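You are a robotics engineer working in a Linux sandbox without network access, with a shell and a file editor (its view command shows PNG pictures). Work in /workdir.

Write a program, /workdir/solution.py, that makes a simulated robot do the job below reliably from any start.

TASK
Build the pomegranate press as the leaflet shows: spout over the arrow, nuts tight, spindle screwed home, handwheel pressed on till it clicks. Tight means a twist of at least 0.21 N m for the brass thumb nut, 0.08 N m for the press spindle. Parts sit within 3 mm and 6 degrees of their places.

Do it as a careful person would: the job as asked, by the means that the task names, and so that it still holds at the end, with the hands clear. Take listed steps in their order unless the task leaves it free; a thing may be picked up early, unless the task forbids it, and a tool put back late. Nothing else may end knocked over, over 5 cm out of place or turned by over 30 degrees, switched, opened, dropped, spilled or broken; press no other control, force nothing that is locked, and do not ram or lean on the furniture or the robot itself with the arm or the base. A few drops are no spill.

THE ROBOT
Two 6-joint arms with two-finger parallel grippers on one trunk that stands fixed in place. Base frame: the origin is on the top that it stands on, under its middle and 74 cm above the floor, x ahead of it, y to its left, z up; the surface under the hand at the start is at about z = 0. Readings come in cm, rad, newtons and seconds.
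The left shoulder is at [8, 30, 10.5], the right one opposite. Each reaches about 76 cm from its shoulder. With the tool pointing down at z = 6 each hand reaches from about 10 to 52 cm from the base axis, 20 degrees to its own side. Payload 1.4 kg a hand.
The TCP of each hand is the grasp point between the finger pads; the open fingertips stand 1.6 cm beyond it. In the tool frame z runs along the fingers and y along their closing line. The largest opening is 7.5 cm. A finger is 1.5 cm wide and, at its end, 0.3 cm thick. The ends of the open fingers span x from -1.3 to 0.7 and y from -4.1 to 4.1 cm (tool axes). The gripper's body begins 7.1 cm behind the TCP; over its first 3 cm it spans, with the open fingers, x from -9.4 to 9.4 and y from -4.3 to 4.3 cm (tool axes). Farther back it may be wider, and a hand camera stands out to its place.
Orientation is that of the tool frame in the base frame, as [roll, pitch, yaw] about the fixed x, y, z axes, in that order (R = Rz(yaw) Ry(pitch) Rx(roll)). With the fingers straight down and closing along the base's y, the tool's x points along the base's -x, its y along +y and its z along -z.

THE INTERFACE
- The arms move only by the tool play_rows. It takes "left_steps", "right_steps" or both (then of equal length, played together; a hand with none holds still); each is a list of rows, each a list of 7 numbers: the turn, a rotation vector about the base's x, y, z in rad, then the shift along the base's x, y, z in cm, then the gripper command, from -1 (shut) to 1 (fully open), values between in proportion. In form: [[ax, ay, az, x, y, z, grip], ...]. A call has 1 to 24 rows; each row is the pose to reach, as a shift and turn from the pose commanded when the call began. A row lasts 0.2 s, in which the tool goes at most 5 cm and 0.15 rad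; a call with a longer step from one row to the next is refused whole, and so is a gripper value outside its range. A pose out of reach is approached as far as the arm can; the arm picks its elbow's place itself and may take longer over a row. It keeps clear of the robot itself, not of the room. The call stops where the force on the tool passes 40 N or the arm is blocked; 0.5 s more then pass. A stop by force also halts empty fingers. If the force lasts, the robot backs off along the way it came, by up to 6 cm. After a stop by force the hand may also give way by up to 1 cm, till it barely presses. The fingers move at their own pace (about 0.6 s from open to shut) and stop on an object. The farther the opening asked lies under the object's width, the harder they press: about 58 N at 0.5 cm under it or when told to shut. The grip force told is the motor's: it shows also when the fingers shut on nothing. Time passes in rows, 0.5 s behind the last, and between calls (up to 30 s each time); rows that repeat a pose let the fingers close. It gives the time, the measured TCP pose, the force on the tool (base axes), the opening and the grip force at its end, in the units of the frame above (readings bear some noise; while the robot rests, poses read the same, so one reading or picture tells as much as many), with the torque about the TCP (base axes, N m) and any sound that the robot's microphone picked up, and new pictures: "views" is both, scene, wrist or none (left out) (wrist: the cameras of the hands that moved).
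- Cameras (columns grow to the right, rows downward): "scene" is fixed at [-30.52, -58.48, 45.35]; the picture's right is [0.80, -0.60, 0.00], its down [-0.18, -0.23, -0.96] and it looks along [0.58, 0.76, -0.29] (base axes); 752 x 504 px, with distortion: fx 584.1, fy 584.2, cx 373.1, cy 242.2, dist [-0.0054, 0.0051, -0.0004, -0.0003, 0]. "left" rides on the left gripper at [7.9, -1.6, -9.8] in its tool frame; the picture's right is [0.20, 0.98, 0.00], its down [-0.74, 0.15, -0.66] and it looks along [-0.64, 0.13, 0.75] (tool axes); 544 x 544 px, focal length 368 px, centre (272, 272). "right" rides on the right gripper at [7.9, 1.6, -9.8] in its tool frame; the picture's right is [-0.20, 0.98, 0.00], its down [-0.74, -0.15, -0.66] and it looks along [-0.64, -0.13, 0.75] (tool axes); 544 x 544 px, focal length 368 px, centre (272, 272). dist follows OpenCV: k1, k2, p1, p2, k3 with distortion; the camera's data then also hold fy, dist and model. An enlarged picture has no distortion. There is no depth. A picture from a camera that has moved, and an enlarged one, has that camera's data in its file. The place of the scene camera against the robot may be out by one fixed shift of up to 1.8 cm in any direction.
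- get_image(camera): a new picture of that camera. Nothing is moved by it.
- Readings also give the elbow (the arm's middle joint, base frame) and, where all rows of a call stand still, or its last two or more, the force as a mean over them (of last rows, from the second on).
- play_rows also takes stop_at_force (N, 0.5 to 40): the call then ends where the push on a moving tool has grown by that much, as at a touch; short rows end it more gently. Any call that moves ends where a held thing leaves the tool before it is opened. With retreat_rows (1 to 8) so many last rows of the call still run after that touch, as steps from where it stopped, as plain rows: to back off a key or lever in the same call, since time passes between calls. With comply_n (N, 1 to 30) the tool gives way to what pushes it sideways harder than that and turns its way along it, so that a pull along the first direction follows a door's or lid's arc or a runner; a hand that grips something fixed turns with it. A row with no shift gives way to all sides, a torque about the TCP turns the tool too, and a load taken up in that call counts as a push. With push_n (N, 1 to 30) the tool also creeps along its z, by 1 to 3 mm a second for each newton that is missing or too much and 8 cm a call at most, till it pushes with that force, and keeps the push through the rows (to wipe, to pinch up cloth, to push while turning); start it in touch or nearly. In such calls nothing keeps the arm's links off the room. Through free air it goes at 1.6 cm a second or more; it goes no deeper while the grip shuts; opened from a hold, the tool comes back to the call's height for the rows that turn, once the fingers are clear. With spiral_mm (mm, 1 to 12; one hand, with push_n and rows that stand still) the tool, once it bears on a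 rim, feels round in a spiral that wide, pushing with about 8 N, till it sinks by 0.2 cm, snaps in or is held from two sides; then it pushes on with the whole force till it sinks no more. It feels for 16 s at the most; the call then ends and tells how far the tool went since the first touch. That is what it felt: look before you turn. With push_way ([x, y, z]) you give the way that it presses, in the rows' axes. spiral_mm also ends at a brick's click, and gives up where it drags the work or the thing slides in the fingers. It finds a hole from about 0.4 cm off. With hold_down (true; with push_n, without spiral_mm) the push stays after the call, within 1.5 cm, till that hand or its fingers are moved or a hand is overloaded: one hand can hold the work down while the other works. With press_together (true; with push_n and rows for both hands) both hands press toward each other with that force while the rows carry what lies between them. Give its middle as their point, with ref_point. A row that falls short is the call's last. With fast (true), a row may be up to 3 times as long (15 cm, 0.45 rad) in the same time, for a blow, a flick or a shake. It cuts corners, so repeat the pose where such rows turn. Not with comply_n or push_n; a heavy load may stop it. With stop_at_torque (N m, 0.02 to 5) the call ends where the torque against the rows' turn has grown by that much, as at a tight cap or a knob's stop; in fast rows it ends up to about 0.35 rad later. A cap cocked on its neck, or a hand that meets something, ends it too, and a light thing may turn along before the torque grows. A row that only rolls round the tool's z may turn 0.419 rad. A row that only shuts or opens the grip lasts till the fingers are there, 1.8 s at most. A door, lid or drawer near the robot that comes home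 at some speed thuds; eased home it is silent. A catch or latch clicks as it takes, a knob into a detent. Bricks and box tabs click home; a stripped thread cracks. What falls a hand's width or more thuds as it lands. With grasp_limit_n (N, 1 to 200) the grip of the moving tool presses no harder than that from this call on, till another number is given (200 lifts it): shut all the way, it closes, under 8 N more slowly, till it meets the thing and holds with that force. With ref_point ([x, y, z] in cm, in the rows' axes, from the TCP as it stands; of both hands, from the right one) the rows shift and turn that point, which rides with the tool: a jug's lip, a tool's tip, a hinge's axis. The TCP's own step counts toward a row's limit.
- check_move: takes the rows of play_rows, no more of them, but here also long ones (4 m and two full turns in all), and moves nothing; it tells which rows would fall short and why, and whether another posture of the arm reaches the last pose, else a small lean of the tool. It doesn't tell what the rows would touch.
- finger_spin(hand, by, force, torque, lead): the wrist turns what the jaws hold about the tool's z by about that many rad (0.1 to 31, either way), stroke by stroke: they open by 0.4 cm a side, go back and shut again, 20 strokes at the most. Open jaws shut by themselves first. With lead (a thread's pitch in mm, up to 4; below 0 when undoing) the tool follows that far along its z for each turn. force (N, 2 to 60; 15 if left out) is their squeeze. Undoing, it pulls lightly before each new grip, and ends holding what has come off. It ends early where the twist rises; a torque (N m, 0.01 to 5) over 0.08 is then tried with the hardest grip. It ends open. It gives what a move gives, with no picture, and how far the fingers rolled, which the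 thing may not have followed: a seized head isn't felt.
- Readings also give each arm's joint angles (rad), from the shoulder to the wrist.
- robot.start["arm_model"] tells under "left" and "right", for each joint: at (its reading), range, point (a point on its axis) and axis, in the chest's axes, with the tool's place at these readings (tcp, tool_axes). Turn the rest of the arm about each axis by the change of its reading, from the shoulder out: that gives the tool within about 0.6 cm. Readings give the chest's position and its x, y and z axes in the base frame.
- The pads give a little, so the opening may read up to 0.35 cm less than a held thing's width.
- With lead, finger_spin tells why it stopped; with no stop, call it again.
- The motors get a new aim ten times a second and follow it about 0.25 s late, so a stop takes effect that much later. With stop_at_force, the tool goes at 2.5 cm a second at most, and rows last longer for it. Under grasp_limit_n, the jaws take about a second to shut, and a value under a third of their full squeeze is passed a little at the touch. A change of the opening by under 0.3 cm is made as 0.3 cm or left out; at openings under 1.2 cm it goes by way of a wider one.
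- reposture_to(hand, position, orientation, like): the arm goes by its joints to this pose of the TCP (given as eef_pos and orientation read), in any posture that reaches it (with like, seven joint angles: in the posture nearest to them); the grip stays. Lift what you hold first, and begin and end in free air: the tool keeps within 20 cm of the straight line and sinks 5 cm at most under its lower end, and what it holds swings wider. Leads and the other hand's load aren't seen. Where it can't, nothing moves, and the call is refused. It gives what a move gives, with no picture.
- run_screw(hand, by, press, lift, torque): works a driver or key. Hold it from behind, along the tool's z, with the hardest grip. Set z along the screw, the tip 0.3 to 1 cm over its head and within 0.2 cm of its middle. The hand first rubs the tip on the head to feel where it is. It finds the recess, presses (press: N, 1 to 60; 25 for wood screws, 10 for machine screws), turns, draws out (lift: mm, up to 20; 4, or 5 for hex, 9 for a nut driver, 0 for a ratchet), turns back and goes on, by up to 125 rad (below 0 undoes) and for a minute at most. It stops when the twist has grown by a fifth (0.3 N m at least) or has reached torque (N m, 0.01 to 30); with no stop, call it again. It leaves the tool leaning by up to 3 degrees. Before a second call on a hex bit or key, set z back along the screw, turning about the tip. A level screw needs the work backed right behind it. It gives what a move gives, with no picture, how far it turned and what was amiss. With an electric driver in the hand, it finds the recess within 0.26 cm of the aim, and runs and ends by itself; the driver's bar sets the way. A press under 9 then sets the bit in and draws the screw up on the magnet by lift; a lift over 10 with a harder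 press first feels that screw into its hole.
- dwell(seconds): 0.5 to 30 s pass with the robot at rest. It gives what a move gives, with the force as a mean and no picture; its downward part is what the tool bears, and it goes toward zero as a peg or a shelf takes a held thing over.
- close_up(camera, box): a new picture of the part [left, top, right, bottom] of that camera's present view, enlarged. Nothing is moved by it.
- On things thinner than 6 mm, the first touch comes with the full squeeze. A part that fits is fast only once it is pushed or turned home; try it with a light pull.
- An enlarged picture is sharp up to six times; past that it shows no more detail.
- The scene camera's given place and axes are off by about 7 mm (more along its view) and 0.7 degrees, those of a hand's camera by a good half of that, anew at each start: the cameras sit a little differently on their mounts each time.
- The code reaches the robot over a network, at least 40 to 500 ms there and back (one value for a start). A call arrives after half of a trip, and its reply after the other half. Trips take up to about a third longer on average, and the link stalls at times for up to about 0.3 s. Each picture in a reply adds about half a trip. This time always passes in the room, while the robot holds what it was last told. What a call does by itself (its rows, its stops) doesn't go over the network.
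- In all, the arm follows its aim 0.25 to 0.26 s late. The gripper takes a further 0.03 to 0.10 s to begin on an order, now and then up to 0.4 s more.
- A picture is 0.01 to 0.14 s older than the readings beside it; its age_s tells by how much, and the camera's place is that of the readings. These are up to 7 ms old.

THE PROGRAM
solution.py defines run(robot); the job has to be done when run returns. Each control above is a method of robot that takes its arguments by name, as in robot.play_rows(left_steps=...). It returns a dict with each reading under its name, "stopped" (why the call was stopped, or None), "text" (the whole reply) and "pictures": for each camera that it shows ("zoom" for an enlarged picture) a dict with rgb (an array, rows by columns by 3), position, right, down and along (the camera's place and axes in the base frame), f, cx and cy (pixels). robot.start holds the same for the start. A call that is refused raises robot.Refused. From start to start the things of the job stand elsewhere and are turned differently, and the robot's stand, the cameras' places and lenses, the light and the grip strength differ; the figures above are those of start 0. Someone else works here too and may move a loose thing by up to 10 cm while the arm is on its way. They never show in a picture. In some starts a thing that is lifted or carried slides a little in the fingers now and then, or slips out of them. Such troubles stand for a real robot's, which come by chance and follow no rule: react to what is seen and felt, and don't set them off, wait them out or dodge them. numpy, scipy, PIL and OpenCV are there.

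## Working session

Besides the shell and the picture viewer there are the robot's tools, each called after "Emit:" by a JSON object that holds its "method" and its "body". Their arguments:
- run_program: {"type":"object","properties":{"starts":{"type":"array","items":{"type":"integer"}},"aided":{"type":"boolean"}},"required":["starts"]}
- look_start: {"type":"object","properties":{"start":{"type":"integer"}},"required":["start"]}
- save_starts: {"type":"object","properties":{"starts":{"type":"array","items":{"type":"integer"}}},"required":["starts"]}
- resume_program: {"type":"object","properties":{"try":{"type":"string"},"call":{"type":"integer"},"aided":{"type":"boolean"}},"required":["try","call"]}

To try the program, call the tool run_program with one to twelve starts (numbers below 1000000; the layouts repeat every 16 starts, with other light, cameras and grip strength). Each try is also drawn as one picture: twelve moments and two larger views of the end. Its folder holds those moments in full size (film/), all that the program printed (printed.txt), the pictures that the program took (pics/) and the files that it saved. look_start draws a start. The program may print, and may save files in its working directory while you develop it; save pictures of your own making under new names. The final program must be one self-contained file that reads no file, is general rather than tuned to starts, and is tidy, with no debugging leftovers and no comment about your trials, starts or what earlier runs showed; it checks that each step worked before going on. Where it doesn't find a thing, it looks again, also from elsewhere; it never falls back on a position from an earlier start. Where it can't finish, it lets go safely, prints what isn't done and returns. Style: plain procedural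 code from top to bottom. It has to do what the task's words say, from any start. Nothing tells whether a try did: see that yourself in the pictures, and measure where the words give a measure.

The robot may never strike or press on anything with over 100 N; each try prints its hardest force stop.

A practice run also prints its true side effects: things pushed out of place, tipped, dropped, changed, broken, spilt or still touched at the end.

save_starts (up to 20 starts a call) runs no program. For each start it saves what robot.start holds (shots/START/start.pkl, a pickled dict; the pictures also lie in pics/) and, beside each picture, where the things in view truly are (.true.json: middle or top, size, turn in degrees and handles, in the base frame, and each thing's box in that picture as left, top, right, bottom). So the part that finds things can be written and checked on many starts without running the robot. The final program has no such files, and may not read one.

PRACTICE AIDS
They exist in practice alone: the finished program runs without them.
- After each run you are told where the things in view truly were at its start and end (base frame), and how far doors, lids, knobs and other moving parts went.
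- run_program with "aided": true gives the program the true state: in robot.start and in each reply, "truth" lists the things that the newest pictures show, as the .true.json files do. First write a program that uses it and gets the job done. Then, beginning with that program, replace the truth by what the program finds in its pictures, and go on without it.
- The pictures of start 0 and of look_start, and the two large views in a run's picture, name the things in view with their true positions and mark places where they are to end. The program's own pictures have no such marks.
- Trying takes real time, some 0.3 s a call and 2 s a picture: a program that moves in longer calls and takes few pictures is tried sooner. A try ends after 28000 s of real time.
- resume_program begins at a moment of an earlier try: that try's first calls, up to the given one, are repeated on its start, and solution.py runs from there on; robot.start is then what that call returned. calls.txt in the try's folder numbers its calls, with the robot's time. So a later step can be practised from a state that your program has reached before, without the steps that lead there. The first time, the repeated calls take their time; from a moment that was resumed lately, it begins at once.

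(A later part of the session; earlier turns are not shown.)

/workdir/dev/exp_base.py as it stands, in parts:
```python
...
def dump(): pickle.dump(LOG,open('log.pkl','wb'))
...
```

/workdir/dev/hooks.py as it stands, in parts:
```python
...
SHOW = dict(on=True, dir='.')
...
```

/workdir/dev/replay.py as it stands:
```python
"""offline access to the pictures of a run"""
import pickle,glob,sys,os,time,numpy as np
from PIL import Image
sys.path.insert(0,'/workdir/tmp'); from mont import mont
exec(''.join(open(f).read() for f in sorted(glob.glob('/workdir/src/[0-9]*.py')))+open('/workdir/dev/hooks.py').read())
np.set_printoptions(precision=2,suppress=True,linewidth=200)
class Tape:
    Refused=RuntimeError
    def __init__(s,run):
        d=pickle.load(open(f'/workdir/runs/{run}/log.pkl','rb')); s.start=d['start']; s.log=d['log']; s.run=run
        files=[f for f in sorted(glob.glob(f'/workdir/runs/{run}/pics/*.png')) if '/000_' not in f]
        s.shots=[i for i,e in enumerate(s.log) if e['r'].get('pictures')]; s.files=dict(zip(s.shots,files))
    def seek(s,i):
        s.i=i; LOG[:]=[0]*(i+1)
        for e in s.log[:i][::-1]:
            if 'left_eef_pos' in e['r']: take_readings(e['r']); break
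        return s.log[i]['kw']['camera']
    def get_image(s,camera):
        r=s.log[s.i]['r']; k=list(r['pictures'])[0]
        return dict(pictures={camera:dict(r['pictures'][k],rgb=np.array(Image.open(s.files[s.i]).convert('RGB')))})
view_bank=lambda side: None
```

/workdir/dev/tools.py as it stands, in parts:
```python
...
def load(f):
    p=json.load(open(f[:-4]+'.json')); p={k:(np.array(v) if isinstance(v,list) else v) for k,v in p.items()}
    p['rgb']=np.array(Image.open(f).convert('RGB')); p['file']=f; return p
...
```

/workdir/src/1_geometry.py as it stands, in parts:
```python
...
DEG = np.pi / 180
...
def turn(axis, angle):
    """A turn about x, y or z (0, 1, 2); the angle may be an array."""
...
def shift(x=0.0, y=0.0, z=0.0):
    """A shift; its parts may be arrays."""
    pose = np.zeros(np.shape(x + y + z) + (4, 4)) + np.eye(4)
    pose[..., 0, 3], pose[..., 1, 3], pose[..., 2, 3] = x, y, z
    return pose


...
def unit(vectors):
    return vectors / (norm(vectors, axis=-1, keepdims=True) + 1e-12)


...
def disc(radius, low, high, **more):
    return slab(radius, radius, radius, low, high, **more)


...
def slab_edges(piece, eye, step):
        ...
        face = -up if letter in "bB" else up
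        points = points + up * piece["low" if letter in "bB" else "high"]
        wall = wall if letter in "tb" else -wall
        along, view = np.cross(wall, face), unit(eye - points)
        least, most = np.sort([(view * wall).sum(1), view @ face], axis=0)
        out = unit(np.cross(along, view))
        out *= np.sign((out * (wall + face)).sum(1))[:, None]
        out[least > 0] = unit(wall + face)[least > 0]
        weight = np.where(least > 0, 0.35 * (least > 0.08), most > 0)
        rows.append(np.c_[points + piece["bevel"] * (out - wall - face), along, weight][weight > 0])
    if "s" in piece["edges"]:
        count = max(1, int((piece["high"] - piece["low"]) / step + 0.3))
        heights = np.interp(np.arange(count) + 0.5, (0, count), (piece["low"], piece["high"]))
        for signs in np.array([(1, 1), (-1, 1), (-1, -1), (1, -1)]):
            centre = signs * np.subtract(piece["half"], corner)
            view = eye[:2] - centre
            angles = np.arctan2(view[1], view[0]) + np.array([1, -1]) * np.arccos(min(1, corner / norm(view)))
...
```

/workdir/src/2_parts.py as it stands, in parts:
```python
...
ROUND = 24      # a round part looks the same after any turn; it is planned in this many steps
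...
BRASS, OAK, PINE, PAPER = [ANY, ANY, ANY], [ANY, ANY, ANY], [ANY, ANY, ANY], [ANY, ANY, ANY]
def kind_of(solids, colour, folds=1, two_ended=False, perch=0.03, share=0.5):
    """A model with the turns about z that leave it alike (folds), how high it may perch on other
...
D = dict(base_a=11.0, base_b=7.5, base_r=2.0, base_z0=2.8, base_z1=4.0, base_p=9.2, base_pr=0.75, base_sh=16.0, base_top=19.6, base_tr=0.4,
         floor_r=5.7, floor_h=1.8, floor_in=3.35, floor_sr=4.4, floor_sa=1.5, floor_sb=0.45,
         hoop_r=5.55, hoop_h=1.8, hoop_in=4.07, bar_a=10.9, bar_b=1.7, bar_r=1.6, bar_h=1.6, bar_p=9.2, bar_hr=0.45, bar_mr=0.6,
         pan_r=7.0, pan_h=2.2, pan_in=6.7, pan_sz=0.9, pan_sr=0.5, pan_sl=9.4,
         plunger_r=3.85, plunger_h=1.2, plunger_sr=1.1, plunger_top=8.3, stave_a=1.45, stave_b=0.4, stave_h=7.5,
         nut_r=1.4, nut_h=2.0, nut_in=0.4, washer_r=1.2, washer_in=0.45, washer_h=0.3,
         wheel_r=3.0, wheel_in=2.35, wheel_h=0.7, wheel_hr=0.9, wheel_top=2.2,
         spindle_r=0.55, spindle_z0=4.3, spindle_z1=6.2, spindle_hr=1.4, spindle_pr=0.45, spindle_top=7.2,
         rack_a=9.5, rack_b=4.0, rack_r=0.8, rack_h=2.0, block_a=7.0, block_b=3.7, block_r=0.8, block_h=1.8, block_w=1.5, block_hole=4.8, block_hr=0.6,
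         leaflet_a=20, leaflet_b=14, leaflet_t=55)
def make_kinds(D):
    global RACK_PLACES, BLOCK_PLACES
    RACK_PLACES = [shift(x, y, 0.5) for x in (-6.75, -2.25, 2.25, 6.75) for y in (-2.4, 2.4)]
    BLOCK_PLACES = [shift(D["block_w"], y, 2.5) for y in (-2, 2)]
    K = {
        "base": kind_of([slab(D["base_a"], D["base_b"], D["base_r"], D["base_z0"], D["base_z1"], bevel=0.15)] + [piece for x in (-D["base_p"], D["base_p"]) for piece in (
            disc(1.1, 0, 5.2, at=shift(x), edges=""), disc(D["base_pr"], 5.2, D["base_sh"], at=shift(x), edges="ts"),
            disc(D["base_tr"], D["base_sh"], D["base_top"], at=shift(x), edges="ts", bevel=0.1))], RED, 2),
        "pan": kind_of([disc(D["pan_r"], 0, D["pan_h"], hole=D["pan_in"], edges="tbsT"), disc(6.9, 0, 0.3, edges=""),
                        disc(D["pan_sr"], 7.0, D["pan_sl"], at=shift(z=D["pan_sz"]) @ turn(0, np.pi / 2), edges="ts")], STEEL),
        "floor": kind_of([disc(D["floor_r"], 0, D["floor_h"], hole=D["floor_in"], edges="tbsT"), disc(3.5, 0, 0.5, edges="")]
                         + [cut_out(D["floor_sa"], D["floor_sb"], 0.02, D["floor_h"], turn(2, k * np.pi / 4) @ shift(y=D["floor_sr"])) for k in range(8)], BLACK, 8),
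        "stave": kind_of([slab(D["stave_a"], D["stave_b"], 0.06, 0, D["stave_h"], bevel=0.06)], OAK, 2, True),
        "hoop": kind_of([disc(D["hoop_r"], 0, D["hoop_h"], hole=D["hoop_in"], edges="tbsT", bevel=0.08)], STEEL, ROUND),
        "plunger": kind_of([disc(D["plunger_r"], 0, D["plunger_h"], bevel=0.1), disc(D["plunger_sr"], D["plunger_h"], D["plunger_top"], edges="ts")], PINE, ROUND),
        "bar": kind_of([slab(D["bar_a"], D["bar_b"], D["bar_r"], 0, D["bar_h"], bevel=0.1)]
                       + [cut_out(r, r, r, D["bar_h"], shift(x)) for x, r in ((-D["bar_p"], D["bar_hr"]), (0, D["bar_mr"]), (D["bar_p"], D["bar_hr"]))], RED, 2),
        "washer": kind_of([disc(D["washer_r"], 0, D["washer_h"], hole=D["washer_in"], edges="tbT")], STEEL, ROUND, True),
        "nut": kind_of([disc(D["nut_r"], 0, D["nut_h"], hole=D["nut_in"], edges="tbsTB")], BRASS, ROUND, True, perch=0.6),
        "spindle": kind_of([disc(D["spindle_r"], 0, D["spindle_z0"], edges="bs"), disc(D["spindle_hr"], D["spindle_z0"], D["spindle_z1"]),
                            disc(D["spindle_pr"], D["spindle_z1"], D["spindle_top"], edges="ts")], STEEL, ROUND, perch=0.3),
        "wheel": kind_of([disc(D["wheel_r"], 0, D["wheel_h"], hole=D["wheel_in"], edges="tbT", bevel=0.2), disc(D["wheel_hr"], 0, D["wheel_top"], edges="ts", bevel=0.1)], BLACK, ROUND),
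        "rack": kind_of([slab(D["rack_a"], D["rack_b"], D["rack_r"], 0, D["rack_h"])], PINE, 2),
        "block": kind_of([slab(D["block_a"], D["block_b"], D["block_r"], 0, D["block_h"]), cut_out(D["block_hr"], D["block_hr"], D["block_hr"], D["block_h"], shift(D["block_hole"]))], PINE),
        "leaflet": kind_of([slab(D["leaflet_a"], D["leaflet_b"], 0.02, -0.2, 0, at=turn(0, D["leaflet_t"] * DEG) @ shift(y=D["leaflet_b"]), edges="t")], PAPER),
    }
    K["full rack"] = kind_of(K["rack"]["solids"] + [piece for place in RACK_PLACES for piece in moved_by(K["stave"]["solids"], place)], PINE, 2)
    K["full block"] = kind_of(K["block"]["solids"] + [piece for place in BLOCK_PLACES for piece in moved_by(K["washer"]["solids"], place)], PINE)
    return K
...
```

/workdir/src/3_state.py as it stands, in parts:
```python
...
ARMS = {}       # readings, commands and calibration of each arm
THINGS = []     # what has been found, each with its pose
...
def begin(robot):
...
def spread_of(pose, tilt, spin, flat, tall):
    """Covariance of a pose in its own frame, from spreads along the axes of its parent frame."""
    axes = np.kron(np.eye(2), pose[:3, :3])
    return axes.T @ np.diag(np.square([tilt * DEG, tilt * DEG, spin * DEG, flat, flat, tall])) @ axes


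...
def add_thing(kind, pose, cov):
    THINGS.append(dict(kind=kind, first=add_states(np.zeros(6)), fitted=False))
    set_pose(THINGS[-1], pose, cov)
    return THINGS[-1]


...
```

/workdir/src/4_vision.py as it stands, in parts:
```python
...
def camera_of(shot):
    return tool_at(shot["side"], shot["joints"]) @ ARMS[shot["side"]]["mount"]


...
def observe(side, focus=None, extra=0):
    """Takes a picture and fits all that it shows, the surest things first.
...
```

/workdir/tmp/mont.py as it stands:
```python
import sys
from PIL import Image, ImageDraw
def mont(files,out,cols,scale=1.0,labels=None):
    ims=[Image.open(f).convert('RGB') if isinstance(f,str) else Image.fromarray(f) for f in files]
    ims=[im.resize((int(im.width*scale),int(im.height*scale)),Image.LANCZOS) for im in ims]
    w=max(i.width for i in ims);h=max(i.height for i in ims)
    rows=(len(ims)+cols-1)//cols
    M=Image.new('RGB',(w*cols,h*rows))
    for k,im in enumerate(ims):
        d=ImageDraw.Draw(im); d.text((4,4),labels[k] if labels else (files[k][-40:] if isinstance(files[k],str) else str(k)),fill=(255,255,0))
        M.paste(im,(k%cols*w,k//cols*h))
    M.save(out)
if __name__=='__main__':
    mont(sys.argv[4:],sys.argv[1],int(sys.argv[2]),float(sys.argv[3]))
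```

View /workdir/tmp/a.png

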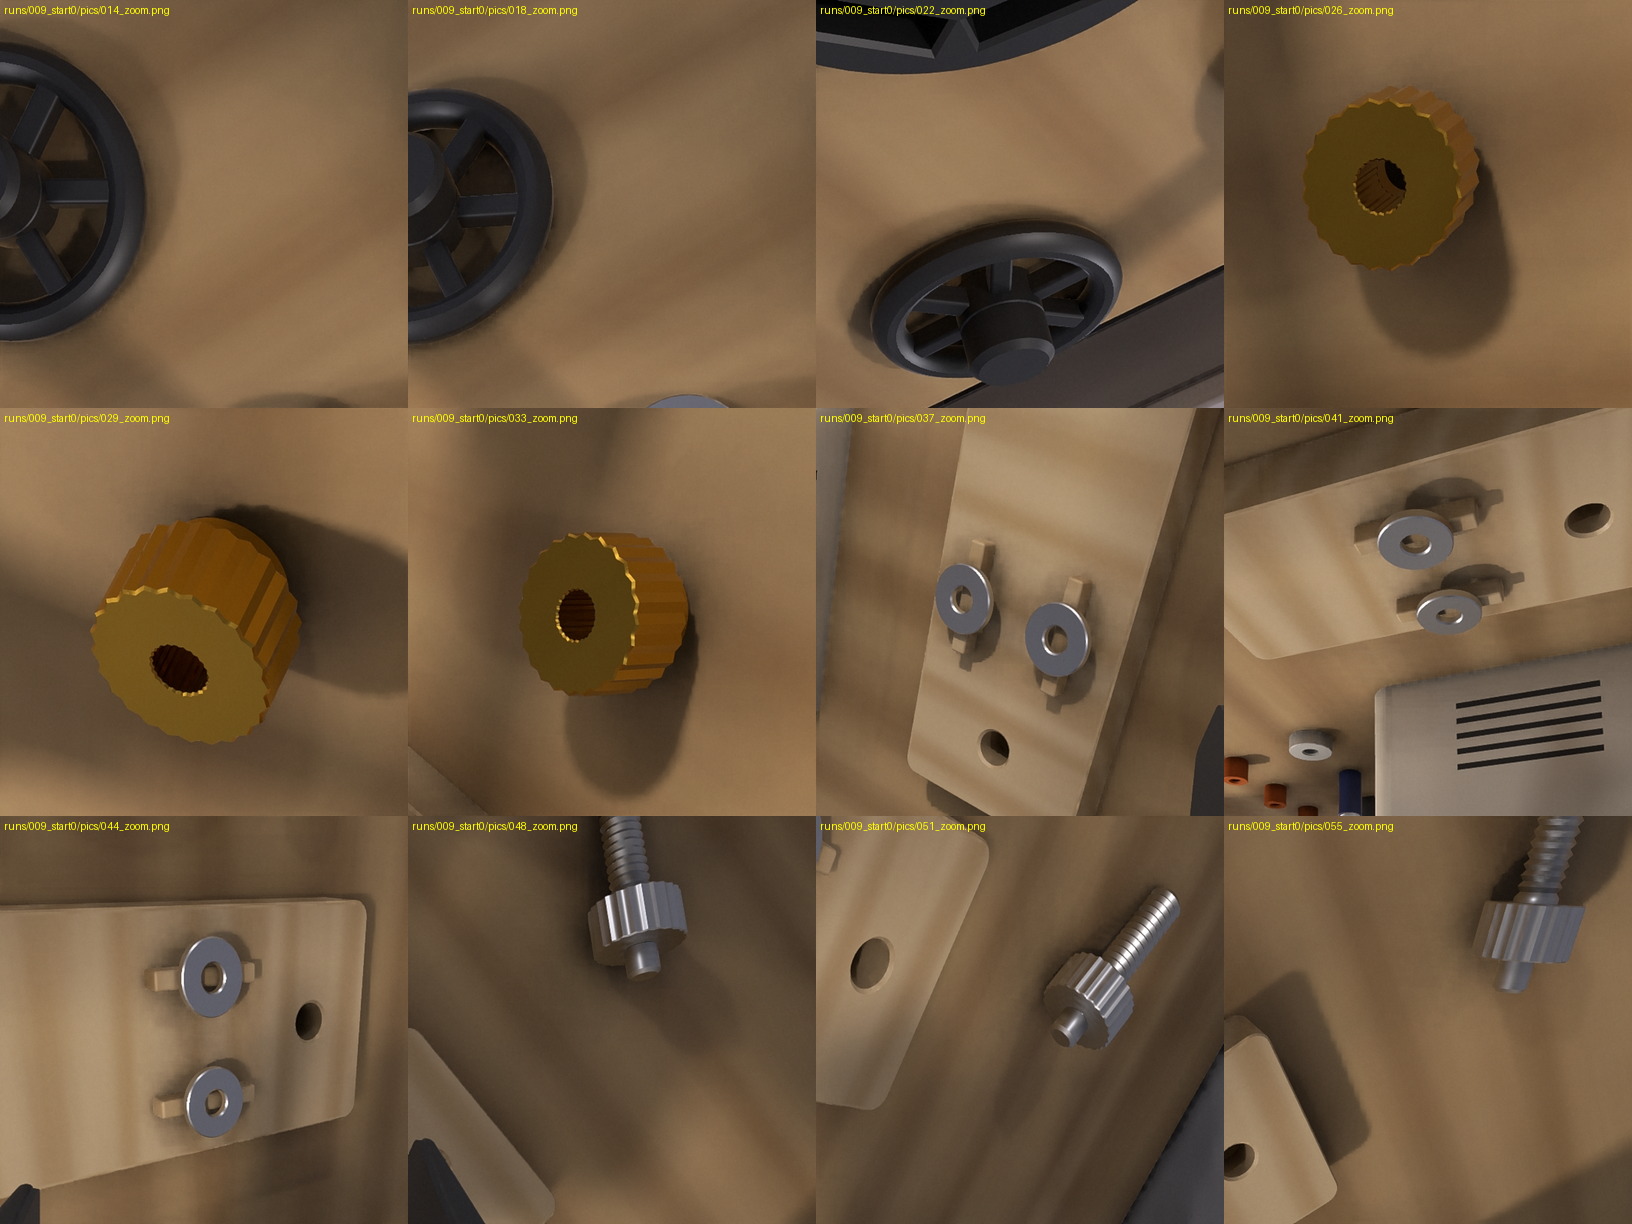

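View /workdir/tmp/b.png

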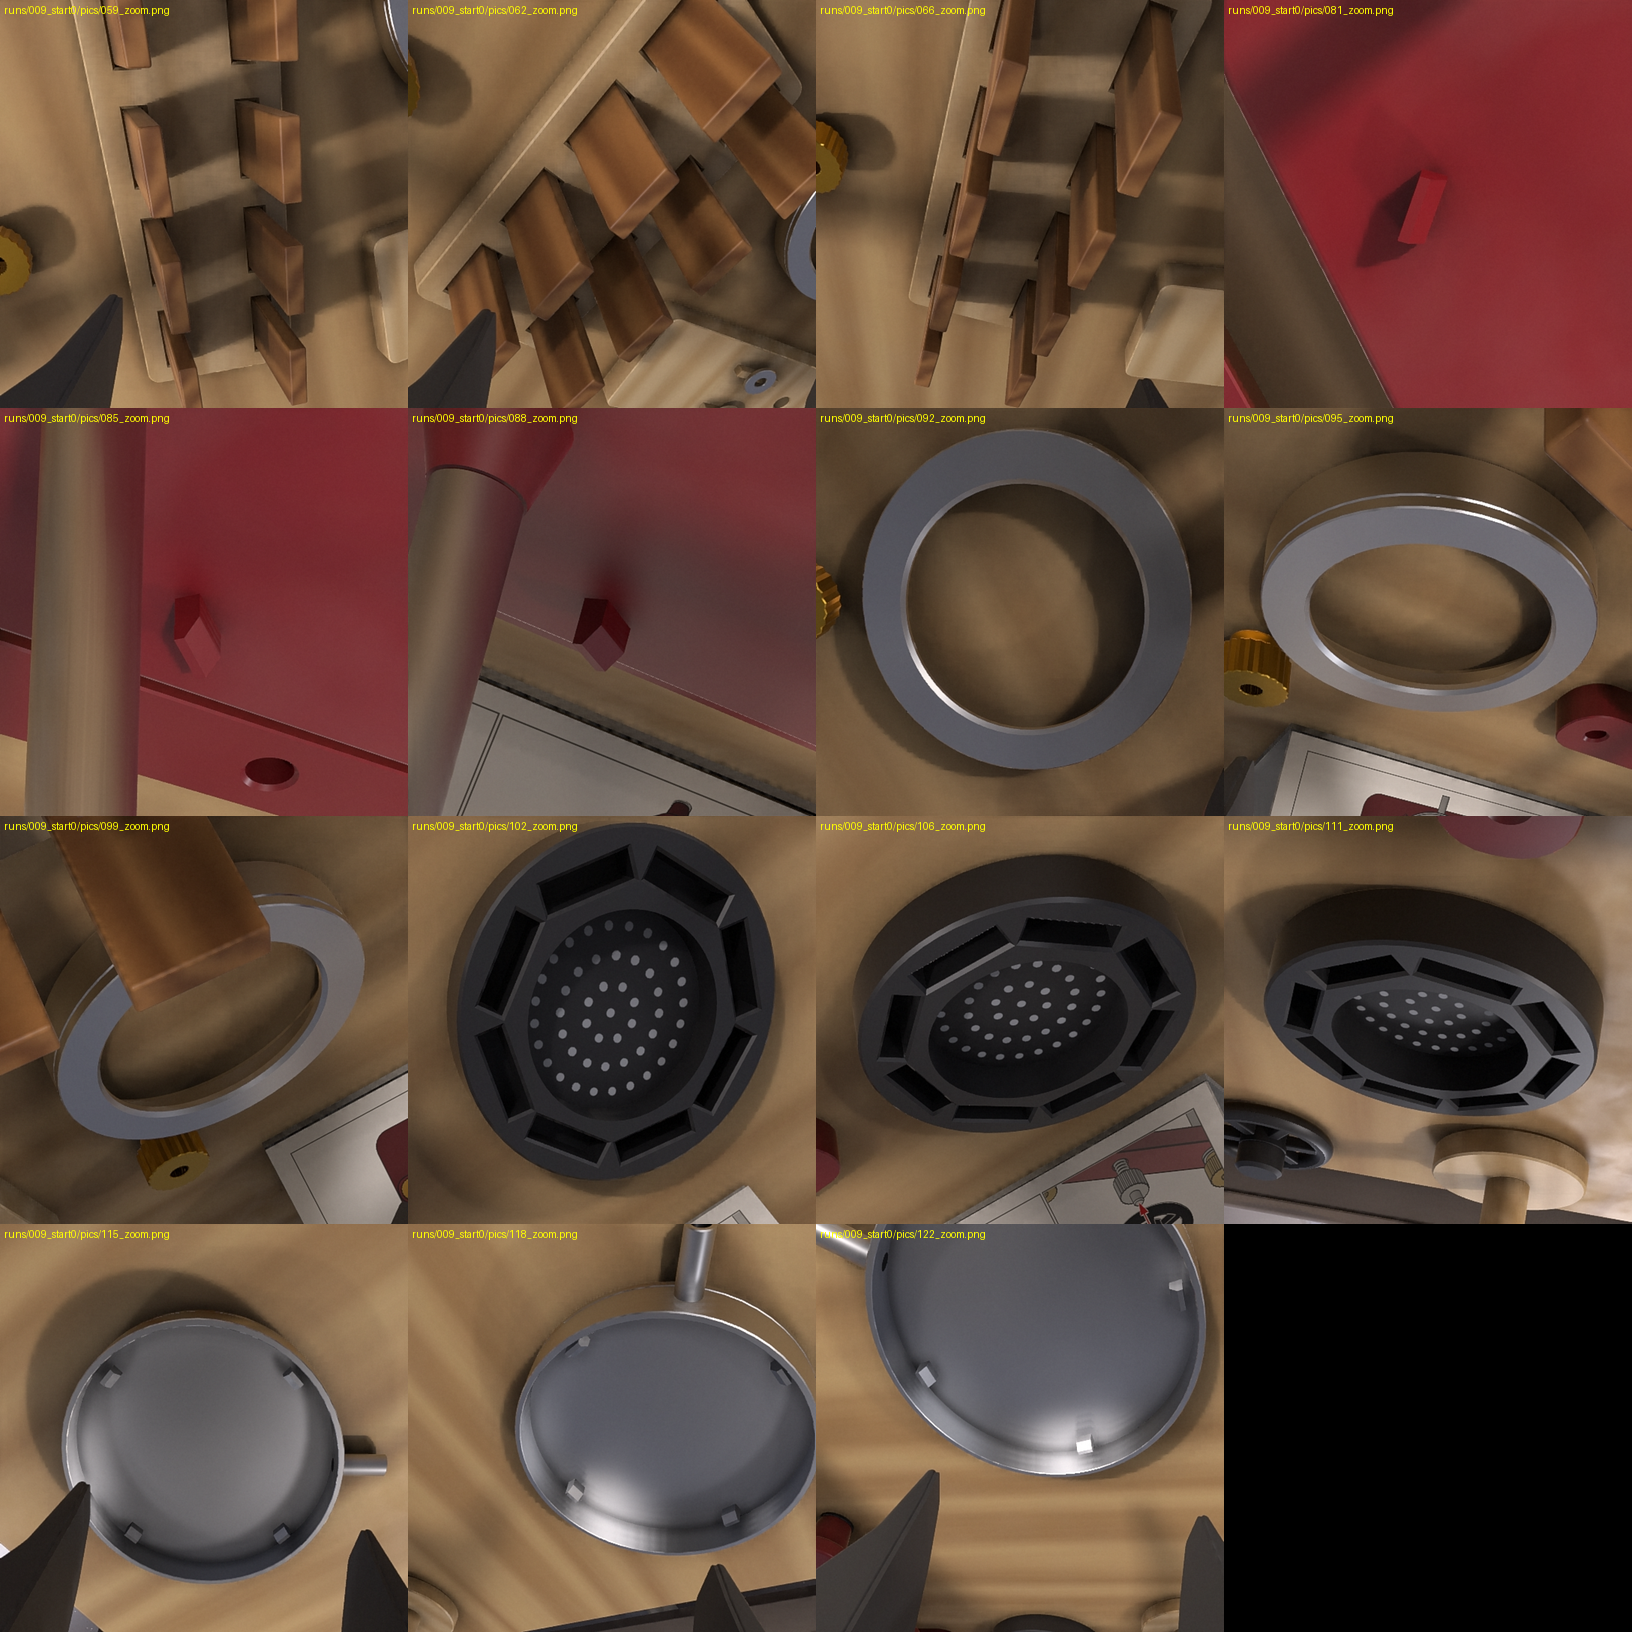

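```bash
cd /workdir && python - <<'EOF'
import re
s=open('src/2_parts.py').read()
s=s.replace('nut_r=1.4, nut_h=2.0, nut_in=0.4,','nut_r=1.4, nut_h=2.0, nut_in=0.45, nut_z=0.55, nut_cr=1.1,')
s=s.replace('wheel_r=3.0, wheel_in=2.35, wheel_h=0.7, wheel_hr=0.9, wheel_top=2.2,','wheel_r=3.55, wheel_in=2.7, wheel_h=0.9, wheel_z0=0.0, wheel_hr=1.1, wheel_top=2.4,')
s=s.replace('''kind_of([disc(D["nut_r"], 0, D["nut_h"], hole=D["nut_in"], edges="tbsTB")], BRASS, ROUND, True, perch=0.6)''','''kind_of([disc(D["nut_r"], D["nut_z"], D["nut_h"], hole=D["nut_in"], edges="tbsT"), disc(D["nut_cr"], 0, D["nut_z"], hole=D["nut_in"], edges="bsB")], BRASS, ROUND, perch=0.6)''')
s=s.replace('''disc(D["wheel_r"], 0, D["wheel_h"], hole=D["wheel_in"], edges="tbT", bevel=0.2)''','''disc(D["wheel_r"], D["wheel_z0"], D["wheel_h"], hole=D["wheel_in"], edges="tbsTB", bevel=0.4)''')
s=s.replace('rack_a=9.5,','rack_px=4.5, rack_py=2.4, rack_a=9.5,').replace('[shift(x, y, 0.5) for x in (-6.75, -2.25, 2.25, 6.75) for y in (-2.4, 2.4)]','[shift(x * D["rack_px"], y * D["rack_py"], 0.5) for x in (-1.5, -0.5, 0.5, 1.5) for y in (-1, 1)]')
open('src/2_parts.py','w').write(s)
s=open('src/1_geometry.py').read()
s=s.replace('weight = np.where(least > 0, 0.35 * (least > 0.08), most > 0)','weight = np.where(least > 0, 0.35 * (least > 0.08) * (piece["bevel"] < 0.3), most > 0)')
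open('src/1_geometry.py','w').write(s)
EOF
cat > tmp/t2.py <<'EOF'
exec(open('/workdir/dev/replay.py').read())
tape=Tape('009_start0'); begin(tape); SHOW['dir']='/workdir/tmp/v'; os.system('rm -rf /workdir/tmp/v; mkdir -p /workdir/tmp/v')
SH=[]
for i in tape.shots:
    e=tape.log[i]
    if e['name']=='close_up':
        p=e['r']['pictures']['zoom']; SH.append(dict(zoom=True,file=tape.files[i],f=p['f'],c=(p['cx'],p['cy']),i=i)); continue
    side=tape.seek(i)
    if i>6 and not THINGS:
        for kind,x,y,a in (("base",30,28,90),("floor",43.6,48.6,-101),("hoop",39.8,9.2,0),("plunger",38.9,62.1,0),("bar",42.6,28.2,90),("nut",14.5,3.8,0),("nut",46.9,5.2,0),("full rack",24.1,3.8,-101)):
            T=shift(x,y)@turn(2,a*DEG); add_thing(kind,T,spread_of(T,0,1,0.1,0.02))
    shot=observe(side); p=e['r']['pictures'][side]
    SH.append(dict(zoom=False,file=tape.files[i],f=p['f'],c=(p['cx'],p['cy']),i=i,side=side,C=camera_of(shot),mount=ARMS[side]['mount']))
pickle.dump((SH,[(t['kind'],t['pose']) for t in THINGS]),open('/workdir/tmp/s9.pkl','wb'))
for s in SH: print(s['i'],s['file'][-14:],end='; ')
EOF
python tmp/t2.py; python tmp/mont.py tmp/a.png 3 1 runs/009_start0/pics/{013,036,043,047,050,124,128,114,061}_left.png
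```

```text
0 s/001_left.png; 3 /004_right.png; 8 s/011_left.png; 10 s/013_left.png; 11 s/014_zoom.png; 13 s/017_left.png; 14 s/018_zoom.png; 16 s/021_left.png; 17 s/022_zoom.png; 19 s/025_left.png; 20 s/026_zoom.png; 22 s/028_left.png; 23 s/029_zoom.png; 25 s/032_left.png; 26 s/033_zoom.png; 28 s/036_left.png; 29 s/037_zoom.png; 31 s/040_left.png; 32 s/041_zoom.png; 34 s/043_left.png; 35 s/044_zoom.png; 37 s/047_left.png; 38 s/048_zoom.png; 40 s/050_left.png; 41 s/051_zoom.png; 43 s/054_left.png; 44 s/055_zoom.png; 46 s/058_left.png; 47 s/059_zoom.png; 49 s/061_left.png; 50 s/062_zoom.png; 52 s/065_left.png; 53 s/066_zoom.png; 55 s/069_left.png; 56 s/070_zoom.png; 58 s/072_left.png; 59 s/073_zoom.png; 61 s/076_left.png; 62 s/077_zoom.png; 64 s/080_left.png; 65 s/081_zoom.png; 67 s/084_left.png; 68 s/085_zoom.png; 70 s/087_left.png; 71 s/088_zoom.png; 73 s/091_left.png; 74 s/092_zoom.png; 76 s/094_left.png; 77 s/095_zoom.png; 79 s/098_left.png; 80 s/099_zoom.png; 82 s/101_left.png; 83 s/102_zoom.png; 85 s/105_left.png; 86 s/106_zoom.png; 89 s/110_left.png; 90 s/111_zoom.png; 92 s/114_left.png; 93 s/115_zoom.png; 95 s/117_left.png; 96 s/118_zoom.png; 98 s/121_left.png; 99 s/122_zoom.png; 101 s/124_left.png; 104 s/128_left.png; 
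```

View /workdir/tmp/a.png

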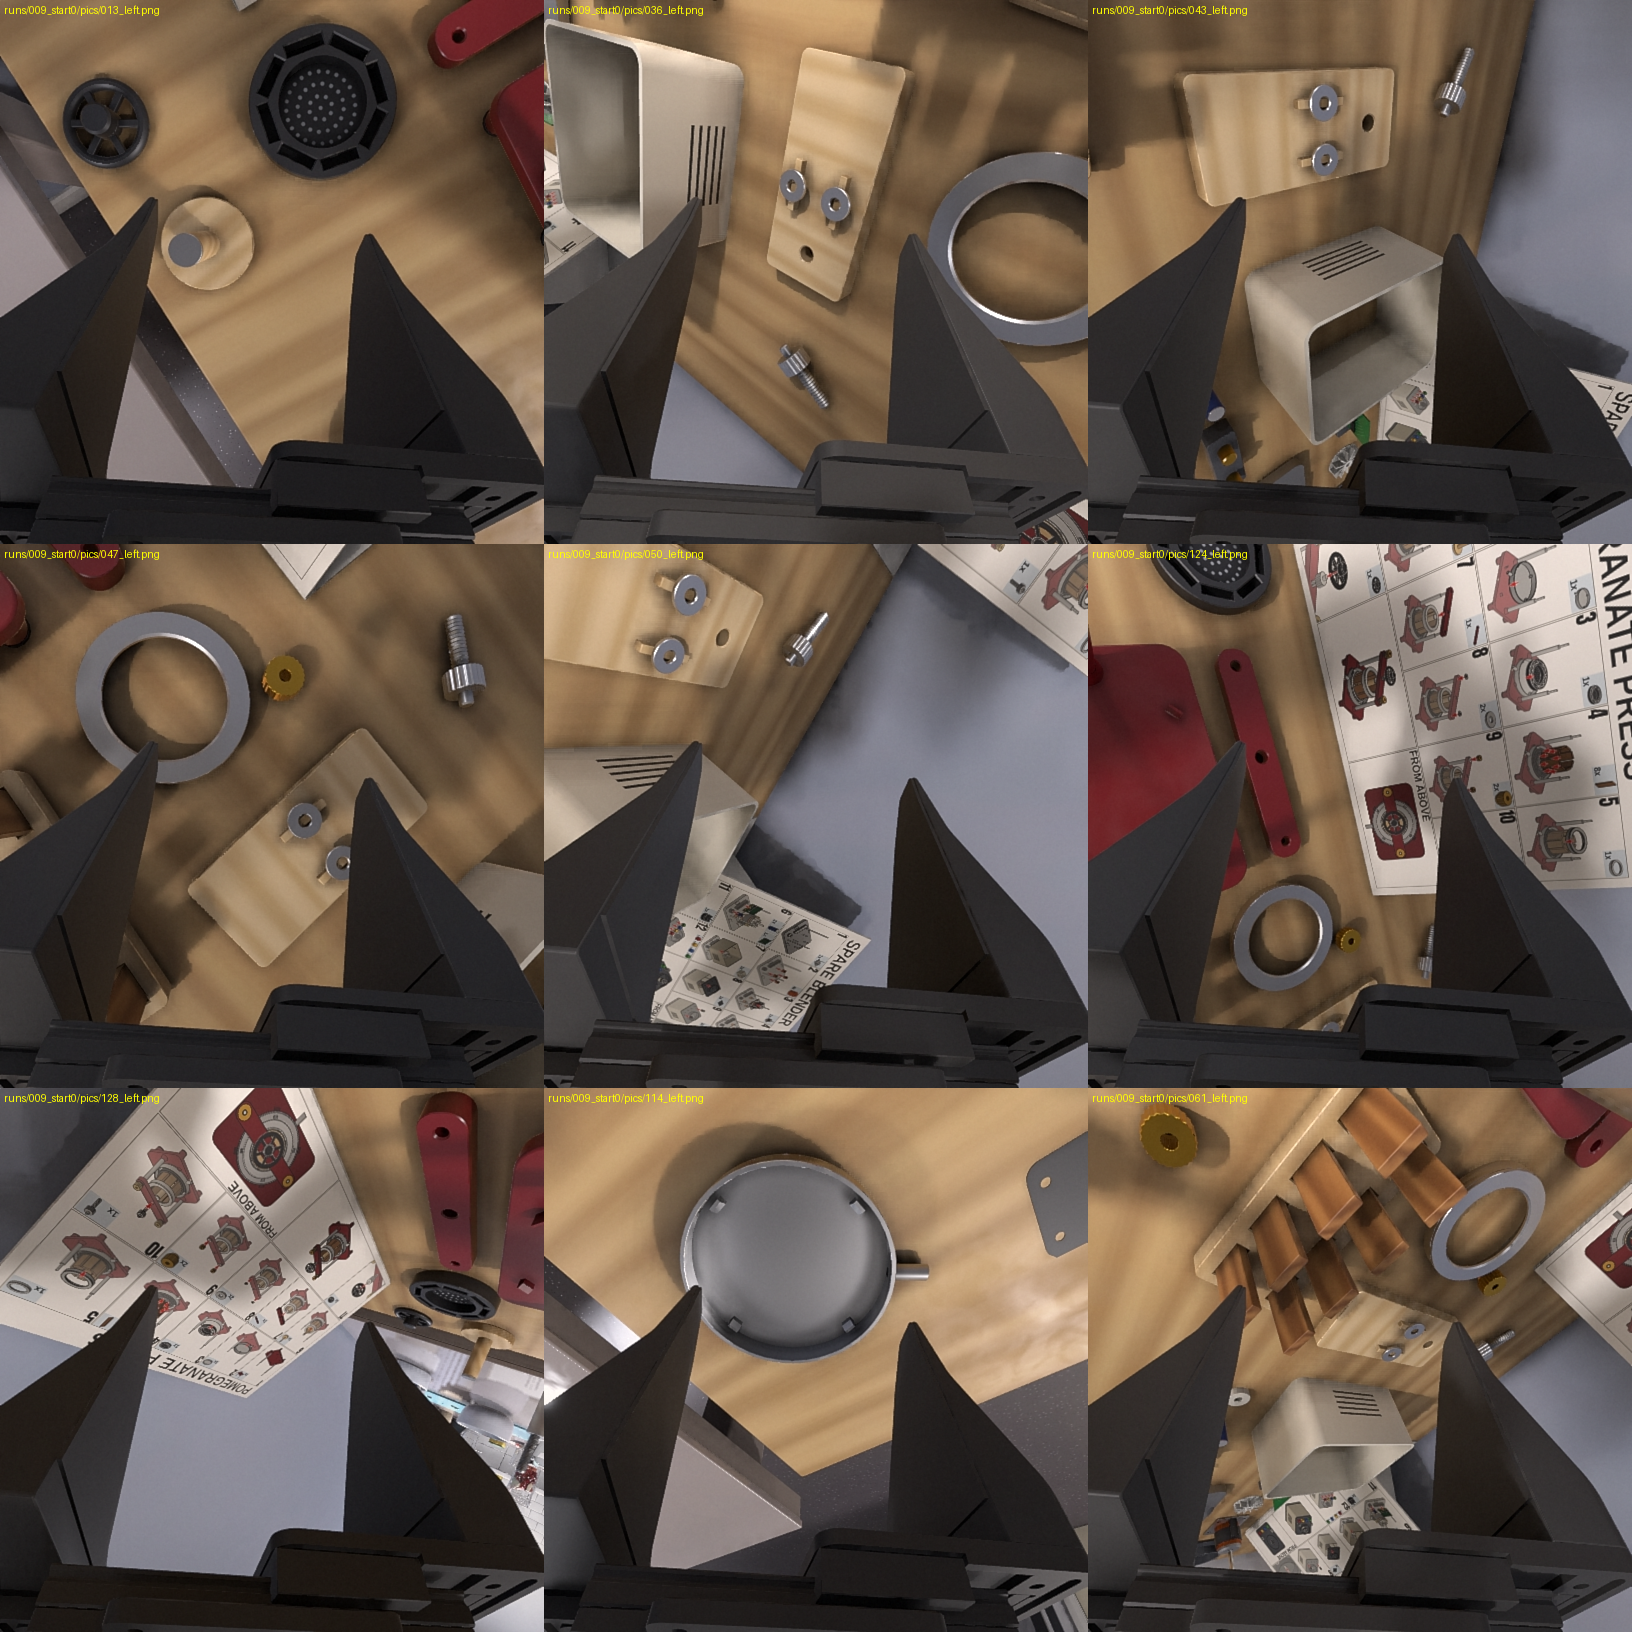

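```bash
cd /workdir && cat > tmp/t3.py <<'EOF'
exec(open('/workdir/dev/replay.py').read())
SH,TH=pickle.load(open('/workdir/tmp/s9.pkl','rb'))
S={s['file'][-12:-9]:s for s in SH if not s['zoom']}
def ray(k,u,v):
    s=S[k]; d=s['C'][:3,:3]@np.array([(u-272)/s['f'],(v-272)/s['f'],1]); return s['C'][:3,3],unit(d)
def bp(k,u,v,z):
    o,d=ray(k,u,v); return o+d*(z-o[2])/d[2]
def tri(*obs):
    A=np.zeros((3,3));b=np.zeros(3)
    for o in obs:
        p,d=ray(*o); M=np.eye(3)-np.outer(d,d); A+=M;b+=M@p
    x=np.linalg.solve(A,b); return x,[round(norm(np.cross(x-ray(*o)[0],ray(*o)[1])),2) for o in obs]
print('wheel',bp('013',106,124,0.5))
print('block',[bp('036',u-544,v,1.8) for u,v in ((803,46),(908,65),(841,304),(764,262))],'hole',bp('036',807-544,253,1.8),'wash',bp('036',793-544,186,2.8),bp('036',836-544,204,2.8))
print('hole tri',tri(('036',263,253),('043',1368-1088,122),('050',722-544,637-544)))
print('washer tri',tri(('036',292,204),('043',1323-1088,103),('050',690-544,594-544),('047',305,820-544)))
print('spindle tip',tri(('036',826-544,406),('043',1469-1088,48),('050',826-544,614-544),('047',455,615-544)),'pin',tri(('036',784-544,345),('043',1446-1088,114),('050',791-544,663-544),('047',466,705-544)))
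print('pan',bp('114',788-544,1262-1088,2.2),bp('114',929-544,1272-1088,0.9))
print('leaflet br',tri(('124',1372-1088,894-544),('047',305,598-544),('061',1536-1088,1270-1088)),'bl',bp('128',388,1290-1088,0),bp('013',240,10,0.0))
print('leaflet tr',tri(('124',1631-1088,887-544),('128',0,1325-1088)))
o,d=ray('128',248,1396-1088); p=bp('128',388,1290-1088,0); print('tl', o+d*(p[1]-o[1])/d[1])
print('housing top',tri(('036',637-544,50),('043',1310-1088,325),('061',1321-1088,1446-1088)),tri(('043',1445-1088,262),('050',757-544,803-544),('061',1413-1088,1446-1088)),tri(('043',1315-1088,441),('061',1265-1088,1496-1088)))
print('housing bot',bp('036',743-544,68,0),bp('043',1394-1088,227,0),bp('043',1246-1088,275,0))
print('wall',bp('043',1530-1088,2,0),bp('043',1470-1088,240,0),bp('050',895-544,570-544,0),bp('050',735-544,790-544,0),bp('036',680-544,380,0))
print('table corner',bp('114',803-544,1476-1088,0),bp('114',1087-544,1350-1088,0),bp('013',2,60,0),bp('013',265,485,0))
print(TH[0][1][:3,3])
EOF
python tmp/t3.py
```

```text
wheel [51.57 64.37  0.5 ]
block [array([31.97, -9.11,  1.8 ]), array([31.81, -1.08,  1.8 ]), array([48.84, -0.78,  1.8 ]), array([49.11, -9.28,  1.8 ])] hole [46.19 -5.01  1.8 ] wash [41.1  -6.94  2.8 ] [41.04 -2.93  2.8 ]
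hole tri (array([46.64, -5.58,  1.13]), [np.float64(0.13), np.float64(0.07), np.float64(0.18)])
washer tri (array([41.25, -3.38,  2.16]), [np.float64(0.08), np.float64(0.21), np.float64(0.23), np.float64(0.23)])
spindle tip (array([61.63, -0.02, -0.21]), [np.float64(0.04), np.float64(0.22), np.float64(0.17), np.float64(0.2)]) pin (array([56.33, -5.47,  1.84]), [np.float64(0.27), np.float64(0.19), np.float64(0.3), np.float64(0.2)])
pan [12.62 55.07  2.2 ] [ 6.09 47.79  0.9 ]
leaflet br (array([52.21,  8.58,  0.46]), [np.float64(0.24), np.float64(0.15), np.float64(0.11)]) bl [54.49 54.88  0.  ] [53.42 50.37  0.  ]
leaflet tr (array([62.69,  9.47, 25.59]), [np.float64(0.51), np.float64(0.51)])
tl [70.85 54.88 26.48]
housing top (array([ 34.56, -16.25,   9.49]), [np.float64(0.05), np.float64(0.16), np.float64(0.15)]) (array([ 50.17, -16.92,   9.33]), [np.float64(0.31), np.float64(0.24), np.float64(0.3)]) (array([ 34.49, -29.86,   9.3 ]), [np.float64(0.36), np.float64(0.36)])
housing bot [ 34.33 -16.54  -0.  ] [ 52.35 -17.78   0.  ] [ 34.16 -17.07   0.  ]
wall [70.8   4.34  0.  ] [ 69.55 -25.     0.  ] [71.19  8.21  0.  ] [ 62.31 -25.07   0.  ] [ 75.2  -22.23   0.  ]
table corner [-10.11  69.99   0.  ] [-8.68 39.51  0.  ] [60.42 69.09  0.  ] [16.8  69.87  0.  ]
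[29.84 28.06  0.01]
```

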